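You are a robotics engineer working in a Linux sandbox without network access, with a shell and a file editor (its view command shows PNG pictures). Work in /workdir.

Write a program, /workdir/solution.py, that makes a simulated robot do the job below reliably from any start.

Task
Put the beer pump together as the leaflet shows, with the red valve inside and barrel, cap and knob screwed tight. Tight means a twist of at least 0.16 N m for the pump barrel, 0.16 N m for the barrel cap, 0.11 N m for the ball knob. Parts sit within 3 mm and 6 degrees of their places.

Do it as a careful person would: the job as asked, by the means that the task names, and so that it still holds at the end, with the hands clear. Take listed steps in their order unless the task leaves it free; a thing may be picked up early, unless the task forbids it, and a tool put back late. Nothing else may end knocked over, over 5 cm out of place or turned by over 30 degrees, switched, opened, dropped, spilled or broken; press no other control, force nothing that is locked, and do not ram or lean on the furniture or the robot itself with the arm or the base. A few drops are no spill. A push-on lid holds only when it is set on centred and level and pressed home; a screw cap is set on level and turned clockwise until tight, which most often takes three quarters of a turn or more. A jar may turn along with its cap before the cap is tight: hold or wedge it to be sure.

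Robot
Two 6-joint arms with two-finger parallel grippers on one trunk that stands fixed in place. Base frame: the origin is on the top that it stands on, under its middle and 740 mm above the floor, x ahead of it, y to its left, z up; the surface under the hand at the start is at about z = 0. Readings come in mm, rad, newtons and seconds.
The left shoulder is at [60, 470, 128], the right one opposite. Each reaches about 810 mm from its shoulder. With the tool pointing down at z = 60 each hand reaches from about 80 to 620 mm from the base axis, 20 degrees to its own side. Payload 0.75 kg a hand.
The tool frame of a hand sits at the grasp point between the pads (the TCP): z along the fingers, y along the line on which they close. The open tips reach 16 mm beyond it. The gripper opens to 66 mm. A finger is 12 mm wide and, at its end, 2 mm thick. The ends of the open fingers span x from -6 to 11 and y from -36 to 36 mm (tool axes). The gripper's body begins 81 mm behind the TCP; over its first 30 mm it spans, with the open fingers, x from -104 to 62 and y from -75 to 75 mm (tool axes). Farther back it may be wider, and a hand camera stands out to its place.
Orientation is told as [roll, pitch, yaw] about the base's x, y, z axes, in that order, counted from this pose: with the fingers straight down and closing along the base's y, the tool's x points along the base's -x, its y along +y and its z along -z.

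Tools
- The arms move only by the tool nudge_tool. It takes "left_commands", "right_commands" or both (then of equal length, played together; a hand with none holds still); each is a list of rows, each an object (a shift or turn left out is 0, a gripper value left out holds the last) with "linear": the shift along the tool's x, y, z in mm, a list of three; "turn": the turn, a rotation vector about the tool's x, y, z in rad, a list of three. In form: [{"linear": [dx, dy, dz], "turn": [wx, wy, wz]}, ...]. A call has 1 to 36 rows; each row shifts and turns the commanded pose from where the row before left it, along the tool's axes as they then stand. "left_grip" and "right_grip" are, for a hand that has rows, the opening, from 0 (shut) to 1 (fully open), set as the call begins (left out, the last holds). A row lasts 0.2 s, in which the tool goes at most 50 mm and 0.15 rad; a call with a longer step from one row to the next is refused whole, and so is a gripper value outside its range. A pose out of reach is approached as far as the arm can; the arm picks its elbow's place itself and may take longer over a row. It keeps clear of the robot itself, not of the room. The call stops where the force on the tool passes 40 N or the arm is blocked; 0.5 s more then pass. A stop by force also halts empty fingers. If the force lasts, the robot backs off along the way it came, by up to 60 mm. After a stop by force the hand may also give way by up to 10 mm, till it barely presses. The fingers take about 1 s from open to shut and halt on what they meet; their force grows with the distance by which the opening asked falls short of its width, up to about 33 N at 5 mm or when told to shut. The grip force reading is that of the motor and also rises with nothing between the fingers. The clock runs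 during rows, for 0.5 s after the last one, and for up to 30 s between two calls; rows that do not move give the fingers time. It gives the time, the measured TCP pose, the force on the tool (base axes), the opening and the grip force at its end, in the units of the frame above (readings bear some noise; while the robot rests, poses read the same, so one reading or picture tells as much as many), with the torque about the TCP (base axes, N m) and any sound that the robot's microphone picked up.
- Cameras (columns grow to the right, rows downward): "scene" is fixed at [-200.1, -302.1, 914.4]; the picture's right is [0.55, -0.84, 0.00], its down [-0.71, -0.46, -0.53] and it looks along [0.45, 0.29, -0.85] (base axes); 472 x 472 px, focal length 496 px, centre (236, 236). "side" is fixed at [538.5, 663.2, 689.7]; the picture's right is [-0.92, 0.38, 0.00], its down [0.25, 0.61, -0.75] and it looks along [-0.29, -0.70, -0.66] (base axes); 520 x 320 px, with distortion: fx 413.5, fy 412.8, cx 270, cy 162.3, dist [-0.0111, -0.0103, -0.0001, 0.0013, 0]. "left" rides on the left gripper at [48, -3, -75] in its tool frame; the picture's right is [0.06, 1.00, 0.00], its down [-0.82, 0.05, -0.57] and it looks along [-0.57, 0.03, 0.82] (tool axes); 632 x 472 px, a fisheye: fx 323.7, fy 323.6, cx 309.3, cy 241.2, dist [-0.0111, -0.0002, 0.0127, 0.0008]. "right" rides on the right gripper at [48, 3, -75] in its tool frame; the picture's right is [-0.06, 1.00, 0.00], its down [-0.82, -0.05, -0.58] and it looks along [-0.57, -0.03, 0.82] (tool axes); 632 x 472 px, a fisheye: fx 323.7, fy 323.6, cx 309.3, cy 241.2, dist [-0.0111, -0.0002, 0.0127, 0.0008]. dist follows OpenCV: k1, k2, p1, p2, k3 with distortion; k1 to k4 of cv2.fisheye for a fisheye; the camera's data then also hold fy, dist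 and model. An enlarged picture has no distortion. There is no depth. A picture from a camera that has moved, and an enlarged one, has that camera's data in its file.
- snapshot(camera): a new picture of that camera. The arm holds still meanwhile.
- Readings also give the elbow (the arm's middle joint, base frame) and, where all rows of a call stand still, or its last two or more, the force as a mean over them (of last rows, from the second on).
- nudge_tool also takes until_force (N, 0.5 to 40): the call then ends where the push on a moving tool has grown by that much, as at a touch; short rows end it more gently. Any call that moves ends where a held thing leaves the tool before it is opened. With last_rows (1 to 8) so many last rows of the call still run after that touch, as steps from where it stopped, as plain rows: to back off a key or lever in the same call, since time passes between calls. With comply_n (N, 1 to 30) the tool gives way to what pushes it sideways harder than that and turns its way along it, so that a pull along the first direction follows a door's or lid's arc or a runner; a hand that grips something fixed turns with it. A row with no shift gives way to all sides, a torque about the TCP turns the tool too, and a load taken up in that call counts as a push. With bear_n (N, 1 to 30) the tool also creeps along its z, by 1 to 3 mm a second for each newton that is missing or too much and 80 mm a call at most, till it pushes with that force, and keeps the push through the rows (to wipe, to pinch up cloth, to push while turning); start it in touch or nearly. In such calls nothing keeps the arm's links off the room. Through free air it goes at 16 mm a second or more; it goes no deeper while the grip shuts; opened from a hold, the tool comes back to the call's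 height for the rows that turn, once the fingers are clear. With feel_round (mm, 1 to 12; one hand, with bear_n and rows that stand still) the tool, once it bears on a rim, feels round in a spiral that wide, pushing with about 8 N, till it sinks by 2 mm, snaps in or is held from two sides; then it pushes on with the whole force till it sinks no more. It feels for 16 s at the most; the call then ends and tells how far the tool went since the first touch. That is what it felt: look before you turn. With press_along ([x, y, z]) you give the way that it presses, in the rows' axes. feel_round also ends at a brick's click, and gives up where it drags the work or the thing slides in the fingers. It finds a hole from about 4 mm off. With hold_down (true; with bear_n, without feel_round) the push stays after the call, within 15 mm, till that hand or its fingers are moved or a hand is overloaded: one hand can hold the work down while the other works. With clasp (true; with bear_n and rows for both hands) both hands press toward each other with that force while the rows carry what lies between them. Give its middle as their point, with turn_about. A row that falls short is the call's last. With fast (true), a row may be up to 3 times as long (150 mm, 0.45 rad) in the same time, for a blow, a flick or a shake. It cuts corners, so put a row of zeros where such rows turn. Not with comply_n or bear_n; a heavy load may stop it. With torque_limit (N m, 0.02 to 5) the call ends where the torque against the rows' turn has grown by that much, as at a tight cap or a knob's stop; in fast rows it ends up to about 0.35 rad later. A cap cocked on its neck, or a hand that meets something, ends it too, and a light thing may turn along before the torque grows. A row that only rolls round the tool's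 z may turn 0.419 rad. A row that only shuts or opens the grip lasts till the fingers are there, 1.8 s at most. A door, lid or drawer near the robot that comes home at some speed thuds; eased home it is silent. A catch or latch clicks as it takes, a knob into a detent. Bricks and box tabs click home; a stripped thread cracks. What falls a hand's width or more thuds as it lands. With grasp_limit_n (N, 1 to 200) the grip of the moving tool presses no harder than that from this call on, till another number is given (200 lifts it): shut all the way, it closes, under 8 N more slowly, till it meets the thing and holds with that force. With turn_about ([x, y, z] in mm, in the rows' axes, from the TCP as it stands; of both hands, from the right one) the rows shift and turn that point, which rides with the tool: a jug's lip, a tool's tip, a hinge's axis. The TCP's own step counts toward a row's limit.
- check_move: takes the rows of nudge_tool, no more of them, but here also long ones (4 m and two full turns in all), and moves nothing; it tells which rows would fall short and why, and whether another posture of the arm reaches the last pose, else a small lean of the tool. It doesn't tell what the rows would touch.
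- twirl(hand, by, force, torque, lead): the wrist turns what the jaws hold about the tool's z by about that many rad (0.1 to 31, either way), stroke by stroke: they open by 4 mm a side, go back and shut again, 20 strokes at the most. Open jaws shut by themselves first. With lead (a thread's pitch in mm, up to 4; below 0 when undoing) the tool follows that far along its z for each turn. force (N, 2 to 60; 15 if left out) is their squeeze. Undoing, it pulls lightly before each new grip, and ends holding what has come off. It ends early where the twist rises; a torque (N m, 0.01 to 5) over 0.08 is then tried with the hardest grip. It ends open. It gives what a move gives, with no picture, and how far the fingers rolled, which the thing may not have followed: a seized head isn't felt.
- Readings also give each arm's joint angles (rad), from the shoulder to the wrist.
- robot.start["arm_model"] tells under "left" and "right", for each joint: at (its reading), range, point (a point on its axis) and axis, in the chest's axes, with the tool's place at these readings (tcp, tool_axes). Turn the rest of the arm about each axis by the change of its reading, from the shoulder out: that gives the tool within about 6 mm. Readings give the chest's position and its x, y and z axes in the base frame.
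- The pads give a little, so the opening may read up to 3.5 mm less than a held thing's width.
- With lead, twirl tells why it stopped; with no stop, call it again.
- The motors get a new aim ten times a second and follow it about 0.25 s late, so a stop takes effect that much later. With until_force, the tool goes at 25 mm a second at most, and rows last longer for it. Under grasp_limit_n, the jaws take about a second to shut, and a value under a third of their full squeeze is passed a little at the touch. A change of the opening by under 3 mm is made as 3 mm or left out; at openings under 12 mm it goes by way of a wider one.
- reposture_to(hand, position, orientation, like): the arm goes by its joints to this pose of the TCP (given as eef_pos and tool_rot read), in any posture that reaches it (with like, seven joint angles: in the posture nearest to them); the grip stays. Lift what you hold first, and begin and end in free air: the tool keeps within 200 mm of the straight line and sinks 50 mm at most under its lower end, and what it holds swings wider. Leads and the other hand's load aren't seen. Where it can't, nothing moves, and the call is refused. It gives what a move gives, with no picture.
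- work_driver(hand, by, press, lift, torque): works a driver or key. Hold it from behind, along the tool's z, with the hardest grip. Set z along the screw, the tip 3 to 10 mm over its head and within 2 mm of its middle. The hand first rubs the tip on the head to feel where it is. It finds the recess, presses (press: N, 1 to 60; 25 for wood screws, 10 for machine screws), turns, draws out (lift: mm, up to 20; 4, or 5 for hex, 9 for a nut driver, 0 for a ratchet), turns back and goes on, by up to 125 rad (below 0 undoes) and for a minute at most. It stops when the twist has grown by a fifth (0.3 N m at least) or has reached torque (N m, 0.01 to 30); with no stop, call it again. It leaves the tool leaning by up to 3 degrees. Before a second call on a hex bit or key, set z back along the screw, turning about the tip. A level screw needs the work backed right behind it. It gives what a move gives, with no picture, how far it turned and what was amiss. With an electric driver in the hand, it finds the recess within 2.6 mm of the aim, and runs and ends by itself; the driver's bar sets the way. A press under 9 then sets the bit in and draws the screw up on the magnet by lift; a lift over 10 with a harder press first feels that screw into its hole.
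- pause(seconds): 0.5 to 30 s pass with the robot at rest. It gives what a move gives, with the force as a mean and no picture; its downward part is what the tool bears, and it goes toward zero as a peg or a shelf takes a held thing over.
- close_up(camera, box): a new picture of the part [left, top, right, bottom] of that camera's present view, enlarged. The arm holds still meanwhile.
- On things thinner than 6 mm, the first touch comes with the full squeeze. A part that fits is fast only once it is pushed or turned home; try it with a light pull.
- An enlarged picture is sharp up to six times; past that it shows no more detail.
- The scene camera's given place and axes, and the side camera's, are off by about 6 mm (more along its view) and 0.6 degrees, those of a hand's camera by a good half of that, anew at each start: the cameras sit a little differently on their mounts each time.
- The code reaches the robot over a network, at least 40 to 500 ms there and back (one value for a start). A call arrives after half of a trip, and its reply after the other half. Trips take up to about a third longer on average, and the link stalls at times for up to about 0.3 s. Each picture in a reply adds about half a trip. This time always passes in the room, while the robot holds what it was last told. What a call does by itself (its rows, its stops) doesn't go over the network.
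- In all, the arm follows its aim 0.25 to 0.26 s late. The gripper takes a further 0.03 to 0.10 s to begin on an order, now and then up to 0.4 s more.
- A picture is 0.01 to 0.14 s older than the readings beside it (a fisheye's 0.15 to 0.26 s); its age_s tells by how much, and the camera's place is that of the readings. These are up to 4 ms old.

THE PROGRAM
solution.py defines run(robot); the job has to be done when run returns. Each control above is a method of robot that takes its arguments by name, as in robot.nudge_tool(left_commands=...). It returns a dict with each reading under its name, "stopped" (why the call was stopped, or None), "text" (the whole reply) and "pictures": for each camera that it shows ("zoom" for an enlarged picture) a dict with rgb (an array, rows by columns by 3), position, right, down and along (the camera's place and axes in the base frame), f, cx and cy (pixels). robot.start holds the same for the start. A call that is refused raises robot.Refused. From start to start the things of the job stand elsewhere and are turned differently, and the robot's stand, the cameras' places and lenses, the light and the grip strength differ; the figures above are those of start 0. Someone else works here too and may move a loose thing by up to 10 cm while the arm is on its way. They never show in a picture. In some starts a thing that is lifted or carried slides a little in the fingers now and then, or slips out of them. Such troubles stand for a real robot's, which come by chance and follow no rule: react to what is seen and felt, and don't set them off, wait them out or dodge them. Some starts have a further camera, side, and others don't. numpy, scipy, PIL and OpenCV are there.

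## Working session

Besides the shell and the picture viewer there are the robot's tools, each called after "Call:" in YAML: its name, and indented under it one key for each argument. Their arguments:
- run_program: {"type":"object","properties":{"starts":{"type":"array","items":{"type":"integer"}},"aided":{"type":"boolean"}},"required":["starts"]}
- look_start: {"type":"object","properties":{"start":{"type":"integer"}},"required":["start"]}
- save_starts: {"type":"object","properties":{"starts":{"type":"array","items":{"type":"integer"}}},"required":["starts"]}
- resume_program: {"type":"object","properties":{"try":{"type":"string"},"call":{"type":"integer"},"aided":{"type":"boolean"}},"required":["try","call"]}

Start 0 reads:
clock: 0.0
left_eef_pos: [323.6, 143.1, 264.7]
left_tool_rot: [0.015, 0.012, -0.006]
left_ft_force: [0.0, 1.4, -0.7]
left_wrist_torque: [-0.02, 0.02, 0.0]
left_grip_width: 66.1
left_gripper_force: 0.0
left_joint angles: [0.892, 0.243, 0.0, 1.127, 0.0, 1.791, 0.887]
left_elbow: [142.0, 368.9, 404.9]
right_eef_pos: [330.2, -121.2, 235.0]
right_tool_rot: [-0.018, 0.014, 0.005]
right_ft_force: [1.4, 0.1, -0.8]
right_wrist_torque: [-0.02, 0.03, 0.0]
right_grip_width: 66.1
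right_gripper_force: 0.1
right_joint angles: [0.911, 0.311, 0.0, 1.129, 0.0, 1.724, 0.904]
right_elbow: [151.2, -353.1, 395.0]
chest position: [-0.1, 0.0, 128.2]
chest axes: [[1.0, -0.0002, 0.0], [0.0002, 1.0, 0.0], [0.0, 0.0, 1.0]]
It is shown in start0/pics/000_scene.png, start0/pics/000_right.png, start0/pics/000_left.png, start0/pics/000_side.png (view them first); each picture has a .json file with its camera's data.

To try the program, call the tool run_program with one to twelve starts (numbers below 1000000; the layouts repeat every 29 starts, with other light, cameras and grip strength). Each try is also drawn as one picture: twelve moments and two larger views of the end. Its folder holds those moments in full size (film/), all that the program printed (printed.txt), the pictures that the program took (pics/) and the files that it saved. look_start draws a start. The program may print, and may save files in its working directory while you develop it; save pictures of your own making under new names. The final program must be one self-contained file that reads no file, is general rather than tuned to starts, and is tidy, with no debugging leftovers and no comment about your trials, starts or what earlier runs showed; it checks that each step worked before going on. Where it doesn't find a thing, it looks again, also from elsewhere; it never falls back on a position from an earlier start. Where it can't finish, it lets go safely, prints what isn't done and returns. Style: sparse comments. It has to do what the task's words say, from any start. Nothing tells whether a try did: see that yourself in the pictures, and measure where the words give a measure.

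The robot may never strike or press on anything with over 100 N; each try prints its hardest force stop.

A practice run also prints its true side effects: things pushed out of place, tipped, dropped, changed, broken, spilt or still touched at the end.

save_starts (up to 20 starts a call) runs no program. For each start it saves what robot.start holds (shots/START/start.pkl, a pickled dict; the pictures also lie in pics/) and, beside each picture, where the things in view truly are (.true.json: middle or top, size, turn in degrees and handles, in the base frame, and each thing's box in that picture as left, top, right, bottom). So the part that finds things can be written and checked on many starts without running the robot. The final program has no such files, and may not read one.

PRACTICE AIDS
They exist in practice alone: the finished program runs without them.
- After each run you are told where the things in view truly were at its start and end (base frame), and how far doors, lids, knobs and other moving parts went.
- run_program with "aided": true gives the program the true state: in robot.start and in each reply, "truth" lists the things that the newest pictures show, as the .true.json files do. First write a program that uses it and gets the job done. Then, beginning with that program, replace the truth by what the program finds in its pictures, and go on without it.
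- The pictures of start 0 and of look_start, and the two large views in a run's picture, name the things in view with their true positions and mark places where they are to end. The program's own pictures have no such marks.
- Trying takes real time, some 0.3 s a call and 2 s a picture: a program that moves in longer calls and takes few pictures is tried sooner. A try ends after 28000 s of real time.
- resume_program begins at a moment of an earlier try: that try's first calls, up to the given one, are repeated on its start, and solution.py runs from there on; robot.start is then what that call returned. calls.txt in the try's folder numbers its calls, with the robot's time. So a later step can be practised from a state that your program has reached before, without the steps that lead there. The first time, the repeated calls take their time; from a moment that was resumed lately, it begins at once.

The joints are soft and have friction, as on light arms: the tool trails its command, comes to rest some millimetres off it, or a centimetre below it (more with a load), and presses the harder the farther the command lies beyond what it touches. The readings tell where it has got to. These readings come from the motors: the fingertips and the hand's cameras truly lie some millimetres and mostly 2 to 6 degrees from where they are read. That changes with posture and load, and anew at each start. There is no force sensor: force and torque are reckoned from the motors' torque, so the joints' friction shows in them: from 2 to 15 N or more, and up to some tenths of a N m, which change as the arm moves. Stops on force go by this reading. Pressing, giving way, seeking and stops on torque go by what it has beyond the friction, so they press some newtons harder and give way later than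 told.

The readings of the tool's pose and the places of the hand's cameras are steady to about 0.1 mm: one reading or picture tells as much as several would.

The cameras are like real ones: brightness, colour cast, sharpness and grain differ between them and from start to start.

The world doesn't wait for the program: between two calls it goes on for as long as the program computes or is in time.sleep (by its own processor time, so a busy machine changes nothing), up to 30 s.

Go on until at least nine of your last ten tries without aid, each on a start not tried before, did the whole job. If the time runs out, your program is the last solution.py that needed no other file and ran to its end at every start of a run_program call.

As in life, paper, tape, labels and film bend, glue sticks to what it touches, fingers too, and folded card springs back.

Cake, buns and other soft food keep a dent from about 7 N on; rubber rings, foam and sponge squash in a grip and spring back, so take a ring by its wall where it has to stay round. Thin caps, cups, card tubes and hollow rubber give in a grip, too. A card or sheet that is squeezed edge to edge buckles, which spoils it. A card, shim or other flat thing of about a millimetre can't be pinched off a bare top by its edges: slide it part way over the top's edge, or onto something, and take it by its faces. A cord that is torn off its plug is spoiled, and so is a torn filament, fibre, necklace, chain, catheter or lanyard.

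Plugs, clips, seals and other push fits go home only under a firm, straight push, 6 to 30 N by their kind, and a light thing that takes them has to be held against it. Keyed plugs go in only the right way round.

```bash
cd /workdir; ls -laR . | head -50; for f in start0/pics/*.json; do echo $f; cat $f; echo; done; nproc; free -g; python3 -c "import cv2,scipy,numpy,sys;print(cv2.__version__,scipy.__version__,numpy.__version__,sys.version)"
```

```text
.:
total 16
drwxr-xr-x  4 agent agent 4096 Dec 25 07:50 .
drwxr-xr-x 22 root  root  4096 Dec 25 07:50 ..
drwxr-xr-x  2 agent agent 4096 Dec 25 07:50 pics
drwxr-xr-x  3 agent agent 4096 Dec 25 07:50 start0

./pics:
total 8
drwxr-xr-x 2 agent agent 4096 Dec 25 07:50 .
drwxr-xr-x 4 agent agent 4096 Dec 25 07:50 ..

./start0:
total 12
drwxr-xr-x 3 agent agent 4096 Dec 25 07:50 .
drwxr-xr-x 4 agent agent 4096 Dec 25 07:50 ..
drwxr-xr-x 2 agent agent 4096 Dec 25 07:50 pics

./start0/pics:
total 1340
drwxr-xr-x 2 agent agent   4096 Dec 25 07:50 .
drwxr-xr-x 3 agent agent   4096 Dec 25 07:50 ..
-rw-r--r-- 1 agent agent    272 Jan  1  1970 000_left.json
-rw-r--r-- 1 agent agent 362371 Jan  1  1970 000_left.png
-rw-r--r-- 1 agent agent    274 Jan  1  1970 000_right.json
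-rw-r--r-- 1 agent agent 336861 Jan  1  1970 000_right.png
-rw-r--r-- 1 agent agent    197 Jan  1  1970 000_scene.json
-rw-r--r-- 1 agent agent 373778 Jan  1  1970 000_scene.png
-rw-r--r-- 1 agent agent    274 Jan  1  1970 000_side.json
-rw-r--r-- 1 agent agent 264118 Jan  1  1970 000_side.png
start0/pics/000_left.json
{"position": [276.1, 139.2, 339.4], "right": [-0.0547, 0.9984, 0.0164], "down": [0.8249, 0.0359, 0.5641], "along": [0.5627, 0.0444, -0.8255], "f": 323.7, "cx": 309.3, "cy": 241.2, "fy": 323.6, "dist": [-0.0111, -0.0002, 0.0127, 0.0008], "model": "fisheye", "age_s": 0.175}
start0/pics/000_right.json
{"position": [283.1, -116.8, 310.4], "right": [0.0534, 0.9984, -0.0178], "down": [0.8254, -0.0341, 0.5635], "along": [0.562, -0.0448, -0.8259], "f": 323.7, "cx": 309.3, "cy": 241.2, "fy": 323.6, "dist": [-0.0111, -0.0002, 0.0127, 0.0008], "model": "fisheye", "age_s": 0.246}
start0/pics/000_scene.json
{"position": [-200.1, -302.1, 914.4], "right": [0.5456, -0.8381, 0.0], "down": [-0.7101, -0.4623, -0.5311], "along": [0.4451, 0.2898, -0.8473], "f": 496.1, "cx": 236.0, "cy": 236.0, "age_s": 0.082}
start0/pics/000_side.json
{"position": [538.5, 663.2, 689.7], "right": [-0.9245, 0.3813, 0.0], "down": [0.2501, 0.6065, -0.7548], "along": [-0.2878, -0.6977, -0.656], "f": 413.5, "cx": 270.0, "cy": 162.3, "fy": 412.8, "dist": [-0.0111, -0.0103, -0.0001, 0.0013, 0], "model": "radial", "age_s": 0.094}
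2
               total        used        free      shared  buff/cache   available
Mem:               3           0           3           0           0           3
Swap:              0           0           0
4.12.0 1.16.1 2.3.5 3.13.15 (main, Aug  5 2026, 12:25:43) [GCC 15.3.0]
```

View /workdir/start0/pics/000_scene.png

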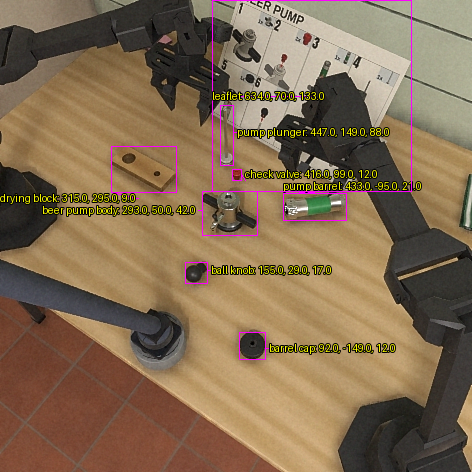

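View /workdir/start0/pics/000_right.png

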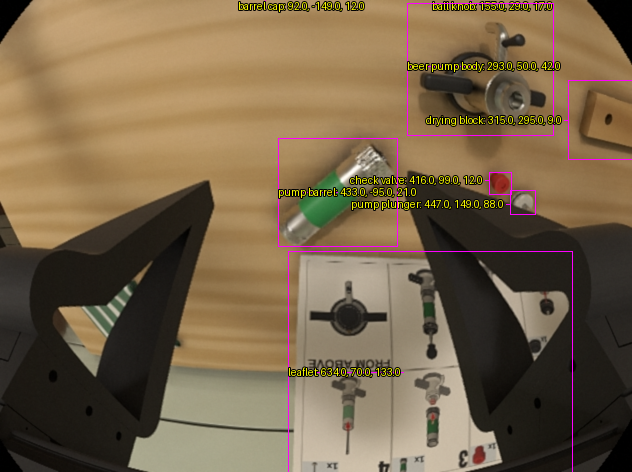

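View /workdir/start0/pics/000_left.png

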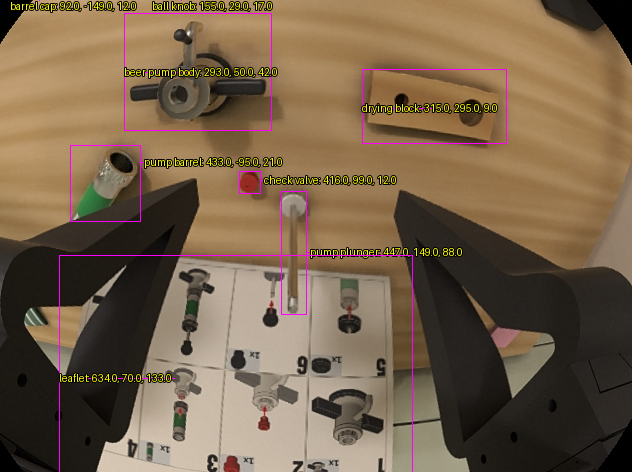

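View /workdir/start0/pics/000_side.png

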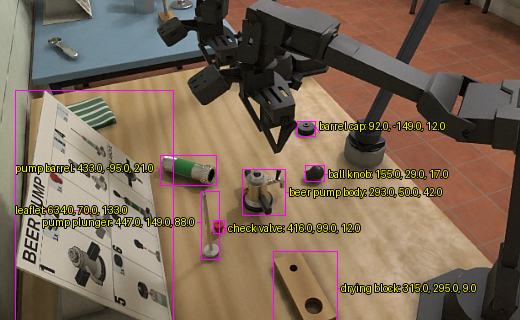

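Call:
save_starts:
  starts: [0,1,2,3,4,5,6,7,8,9,10,11,12,13,14,15,16,17,18,19]

```text
shots/0: start.pkl, pics/000_scene.true.json, pics/000_right.true.json, pics/000_left.true.json, pics/000_side.true.json
shots/1: start.pkl, pics/000_scene.true.json, pics/000_right.true.json, pics/000_left.true.json, pics/000_side.true.json
shots/2: start.pkl, pics/000_scene.true.json, pics/000_right.true.json, pics/000_left.true.json, pics/000_side.true.json
shots/3: start.pkl, pics/000_scene.true.json, pics/000_right.true.json, pics/000_left.true.json, pics/000_side.true.json
shots/4: start.pkl, pics/000_scene.true.json, pics/000_right.true.json, pics/000_left.true.json, pics/000_side.true.json
shots/5: start.pkl, pics/000_scene.true.json, pics/000_right.true.json, pics/000_left.true.json, pics/000_side.true.json
shots/6: start.pkl, pics/000_scene.true.json, pics/000_right.true.json, pics/000_left.true.json, pics/000_side.true.json
shots/7: start.pkl, pics/000_scene.true.json, pics/000_right.true.json, pics/000_left.true.json, pics/000_side.true.json
shots/8: start.pkl, pics/000_scene.true.json, pics/000_right.true.json, pics/000_left.true.json, pics/000_side.true.json
shots/9: start.pkl, pics/000_scene.true.json, pics/000_right.true.json, pics/000_left.true.json, pics/000_side.true.json
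shots/10: start.pkl, pics/000_scene.true.json, pics/000_right.true.json, pics/000_left.true.json, pics/000_side.true.json
shots/11: start.pkl, pics/000_scene.true.json, pics/000_right.true.json, pics/000_left.true.json, pics/000_side.true.json
shots/12: start.pkl, pics/000_scene.true.json, pics/000_right.true.json, pics/000_left.true.json, pics/000_side.true.json
shots/13: start.pkl, pics/000_scene.true.json, pics/000_right.true.json, pics/000_left.true.json, pics/000_side.true.json
shots/14: start.pkl, pics/000_scene.true.json, pics/000_right.true.json, pics/000_left.true.json, pics/000_side.true.json
shots/15: start.pkl, pics/000_scene.true.json, pics/000_right.true.json, pics/000_left.true.json, pics/000_side.true.json
shots/16: start.pkl, pics/000_scene.true.json, pics/000_right.true.json, pics/000_left.true.json, pics/000_side.true.json
shots/17: start.pkl, pics/000_scene.true.json, pics/000_right.true.json, pics/000_left.true.json, pics/000_side.true.json
shots/18: start.pkl, pics/000_scene.true.json, pics/000_right.true.json, pics/000_left.true.json, pics/000_side.true.json
shots/19: start.pkl, pics/000_scene.true.json, pics/000_right.true.json, pics/000_left.true.json, pics/000_side.true.json
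```

```bash
cd /workdir; ls -R shots/0; cat shots/0/pics/000_scene.true.json; echo; python3 -c "
import pickle,numpy as np
s=pickle.load(open('shots/0/start.pkl','rb'))
for k,v in s.items():
    if k=='pictures':
        for c,p in v.items(): print(c,{a:(b if a!='rgb' else b.shape) for a,b in p.items()})
    else: print(k,':',v)
"
```

```text
shots/0:
pics
start.pkl

shots/0/pics:
000_left.json
000_left.png
000_left.true.json
000_right.json
000_right.png
000_right.true.json
000_scene.json
000_scene.png
000_scene.true.json
000_side.json
000_side.png
000_side.true.json
{"time_s": 0.0, "things": [{"name": "check valve", "centre": [416.0, 99.0, 12.0], "size": [21.0, 21.0, 23.0], "yaw": 15.0, "tilt": 0, "foot_top_z": [0.0, 23.0], "box": [232, 169, 241, 180]}, {"name": "pump plunger", "centre": [447.0, 149.0, 88.0], "size": [31.0, 31.0, 176.0], "yaw": 139.0, "tilt": 0, "foot_top_z": [0.0, 176.0], "box": [220, 105, 233, 165]}, {"name": "pump barrel", "centre": [433.0, -95.0, 21.0], "size": [44.0, 44.0, 130.0], "yaw": -46.0, "tilt": 92, "foot_top_z": [-3.0, 45.0], "box": [283, 193, 346, 220]}, {"name": "barrel cap", "centre": [92.0, -149.0, 12.0], "size": [48.0, 48.0, 23.0], "yaw": -48.0, "tilt": 0, "foot_top_z": [0.0, 23.0], "box": [239, 332, 265, 359]}, {"name": "ball knob", "centre": [155.0, 29.0, 17.0], "size": [35.0, 35.0, 45.0], "yaw": -99.0, "tilt": 78, "foot_top_z": [-5.0, 38.0], "box": [185, 262, 207, 283]}, {"name": "beer pump body", "centre": [293.0, 50.0, 42.0], "size": [136.0, 102.0, 84.0], "yaw": -90.0, "tilt": 0, "foot_top_z": [0.0, 84.0], "box": [202, 191, 257, 235]}, {"name": "drying block", "centre": [315.0, 295.0, 9.0], "size": [150.0, 56.0, 18.0], "yaw": -90.0, "tilt": 0, "foot_top_z": [0.0, 18.0], "box": [111, 146, 176, 192]}, {"name": "leaflet", "centre":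 [634.0, 70.0, 133.0], "size": [420.0, 193.0, 265.0], "yaw": -94.0, "tilt": 0, "foot_top_z": [0.0, 265.0], "box": [212, 0, 411, 191]}]}
stopped : None
text : clock: 0.0
left_eef_pos: [323.6, 143.1, 264.7]
left_tool_rot: [0.015, 0.012, -0.006]
left_ft_force: [0.0, 1.4, -0.7]
left_wrist_torque: [-0.02, 0.02, 0.0]
left_grip_width: 66.1
left_gripper_force: 0.0
left_joint angles: [0.892, 0.243, 0.0, 1.127, 0.0, 1.791, 0.887]
left_elbow: [142.0, 368.9, 404.9]
right_eef_pos: [330.2, -121.2, 235.0]
right_tool_rot: [-0.018, 0.014, 0.005]
right_ft_force: [1.4, 0.1, -0.8]
right_wrist_torque: [-0.02, 0.03, 0.0]
right_grip_width: 66.1
right_gripper_force: 0.1
right_joint angles: [0.911, 0.311, 0.0, 1.129, 0.0, 1.724, 0.904]
right_elbow: [151.2, -353.1, 395.0]
chest position: [-0.1, 0.0, 128.2]
chest axes: [[1.0, -0.0002, 0.0], [0.0002, 1.0, 0.0], [0.0, 0.0, 1.0]]
clock : 0.0
left_eef_pos : [323.6, 143.1, 264.7]
left_tool_rot : [0.015, 0.012, -0.006]
left_ft_force : [0.0, 1.4, -0.7]
left_wrist_torque : [-0.02, 0.02, 0.0]
left_grip_width : 66.1
left_gripper_force : 0.0
left_joint angles : [0.892, 0.243, 0.0, 1.127, 0.0, 1.791, 0.887]
left_elbow : [142.0, 368.9, 404.9]
right_eef_pos : [330.2, -121.2, 235.0]
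right_tool_rot : [-0.018, 0.014, 0.005]
right_ft_force : [1.4, 0.1, -0.8]
right_wrist_torque : [-0.02, 0.03, 0.0]
right_grip_width : 66.1
right_gripper_force : 0.1
right_joint angles : [0.911, 0.311, 0.0, 1.129, 0.0, 1.724, 0.904]
right_elbow : [151.2, -353.1, 395.0]
chest position : [-0.1, 0.0, 128.2]
chest axes : [[1.0, -0.0002, 0.0], [0.0002, 1.0, 0.0], [0.0, 0.0, 1.0]]
scene {'position': array([-200.1, -302.1,  914.4]), 'right': array([ 0.5456, -0.8381,  0.    ]), 'down': array([-0.7101, -0.4623, -0.5311]), 'along': array([ 0.4451,  0.2898, -0.8473]), 'f': 496.1, 'cx': 236.0, 'cy': 236.0, 'age_s': 0.082, 'rgb': (472, 472, 3)}
right {'position': array([ 283.1, -116.8,  310.4]), 'right': array([ 0.0534,  0.9984, -0.0178]), 'down': array([ 0.8254, -0.0341,  0.5635]), 'along': array([ 0.562 , -0.0448, -0.8259]), 'f': 323.7, 'cx': 309.3, 'cy': 241.2, 'fy': 323.6, 'dist': array([-0.0111, -0.0002,  0.0127,  0.0008]), 'model': 'fisheye', 'age_s': 0.246, 'rgb': (472, 632, 3)}
left {'position': array([276.1, 139.2, 339.4]), 'right': array([-0.0547,  0.9984,  0.0164]), 'down': array([0.8249, 0.0359, 0.5641]), 'along': array([ 0.5627,  0.0444, -0.8255]), 'f': 323.7, 'cx': 309.3, 'cy': 241.2, 'fy': 323.6, 'dist': array([-0.0111, -0.0002,  0.0127,  0.0008]), 'model': 'fisheye', 'age_s': 0.175, 'rgb': (472, 632, 3)}
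side {'position': array([538.5, 663.2, 689.7]), 'right': array([-0.9245,  0.3813,  0.    ]), 'down': array([ 0.2501,  0.6065, -0.7548]), 'along': array([-0.2878, -0.6977, -0.656 ]), 'f': 413.5, 'cx': 270.0, 'cy': 162.3, 'fy': 412.8, 'dist': array([-0.0111, -0.0103, -0.0001,  0.0013,  0.    ]), 'model': 'radial', 'age_s': 0.094, 'rgb': (320, 520, 3)}
arm_model : {'left': {'at': [0.89221, 0.24312, 0.0, 1.12818, 0.00035, 1.79106, 0.8868], 'range': [[-3.05433, 3.05433], [-1.81514, 1.22173], [0.0, 0.0], [0.03491, 3.10669], [-3.05433, 3.05433], [-1.8326, 2.19911], [-3.05433, 3.05433]], 'point': [[60.0, 470.0, -48.0], [60.0, 470.0, 0.0], [60.0, 470.0, 0.0], [141.6, 368.8, 276.9], [264.7, 216.2, 316.5], [326.2, 139.9, 336.3], [324.8, 141.5, 231.6]], 'axis': [[0.0, 0.0, -1.0], [0.7785, 0.6277, 0.0], [0.0, 0.0, 0.0], [0.7785, 0.6277, 0.0], [-0.6153, 0.763, -0.1981], [0.7785, 0.6276, -0.0004], [0.0134, -0.016, 0.9998]], 'slides': [False, False, False, False, False, False, False], 'tcp': [323.6, 143.1, 136.6], 'tool_axes': [[-0.9999, 0.0046, 0.0127], [0.0048, 0.9999, 0.0159], [-0.0126, 0.016, -0.9998]]}, 'right': {'at': [0.91124, 0.31049, 0.0, 1.12853, 0.00087, 1.72456, 0.90408], 'range': [[-3.05433, 3.05433], [-1.81514, 1.22173], [0.0, 0.0], [0.03491, 3.10669], [-3.05433, 3.05433], [-1.8326, 2.19911], [-3.05433, 3.05433]], 'point': [[60.0, -470.0, -48.0], [60.0, -470.0, 0.0], [60.0, -470.0, 0.0], [150.9, -352.8, 267.5], [272.4, -196.1, 293.8], [333.2, -117.7, 306.9], [331.7, -119.5, 202.2]], 'axis': [[0.0, 0.0, 1.0], [-0.7903, 0.6128, 0.0], [0.0, 0.0, 0.0], [-0.7903, 0.6128, 0.0], [0.6075, 0.7834, 0.1313], [-0.7903, 0.6127, 0.0008], [-0.0141, -0.0169, -0.9998]], 'slides': [False, False, False, False, False, False, False], 'tcp': [330.4, -121.1, 107.2], 'tool_axes': [[-0.9999, -0.0063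, 0.0134], [-0.0065, 0.9998, -0.0168], [-0.0133, -0.0169, -0.9998]]}}
```

Call:
save_starts:
  starts: [20,21,22,23,24,25,26,27,28]

```text
shots/20: start.pkl, pics/000_scene.true.json, pics/000_right.true.json, pics/000_left.true.json, pics/000_side.true.json
shots/21: start.pkl, pics/000_scene.true.json, pics/000_right.true.json, pics/000_left.true.json, pics/000_side.true.json
shots/22: start.pkl, pics/000_scene.true.json, pics/000_right.true.json, pics/000_left.true.json, pics/000_side.true.json
shots/23: start.pkl, pics/000_scene.true.json, pics/000_right.true.json, pics/000_left.true.json, pics/000_side.true.json
shots/24: start.pkl, pics/000_scene.true.json, pics/000_right.true.json, pics/000_left.true.json, pics/000_side.true.json
shots/25: start.pkl, pics/000_scene.true.json, pics/000_right.true.json, pics/000_left.true.json, pics/000_side.true.json
shots/26: start.pkl, pics/000_scene.true.json, pics/000_right.true.json, pics/000_left.true.json, pics/000_side.true.json
shots/27: start.pkl, pics/000_scene.true.json, pics/000_right.true.json, pics/000_left.true.json, pics/000_side.true.json
shots/28: start.pkl, pics/000_scene.true.json, pics/000_right.true.json, pics/000_left.true.json, pics/000_side.true.json
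```

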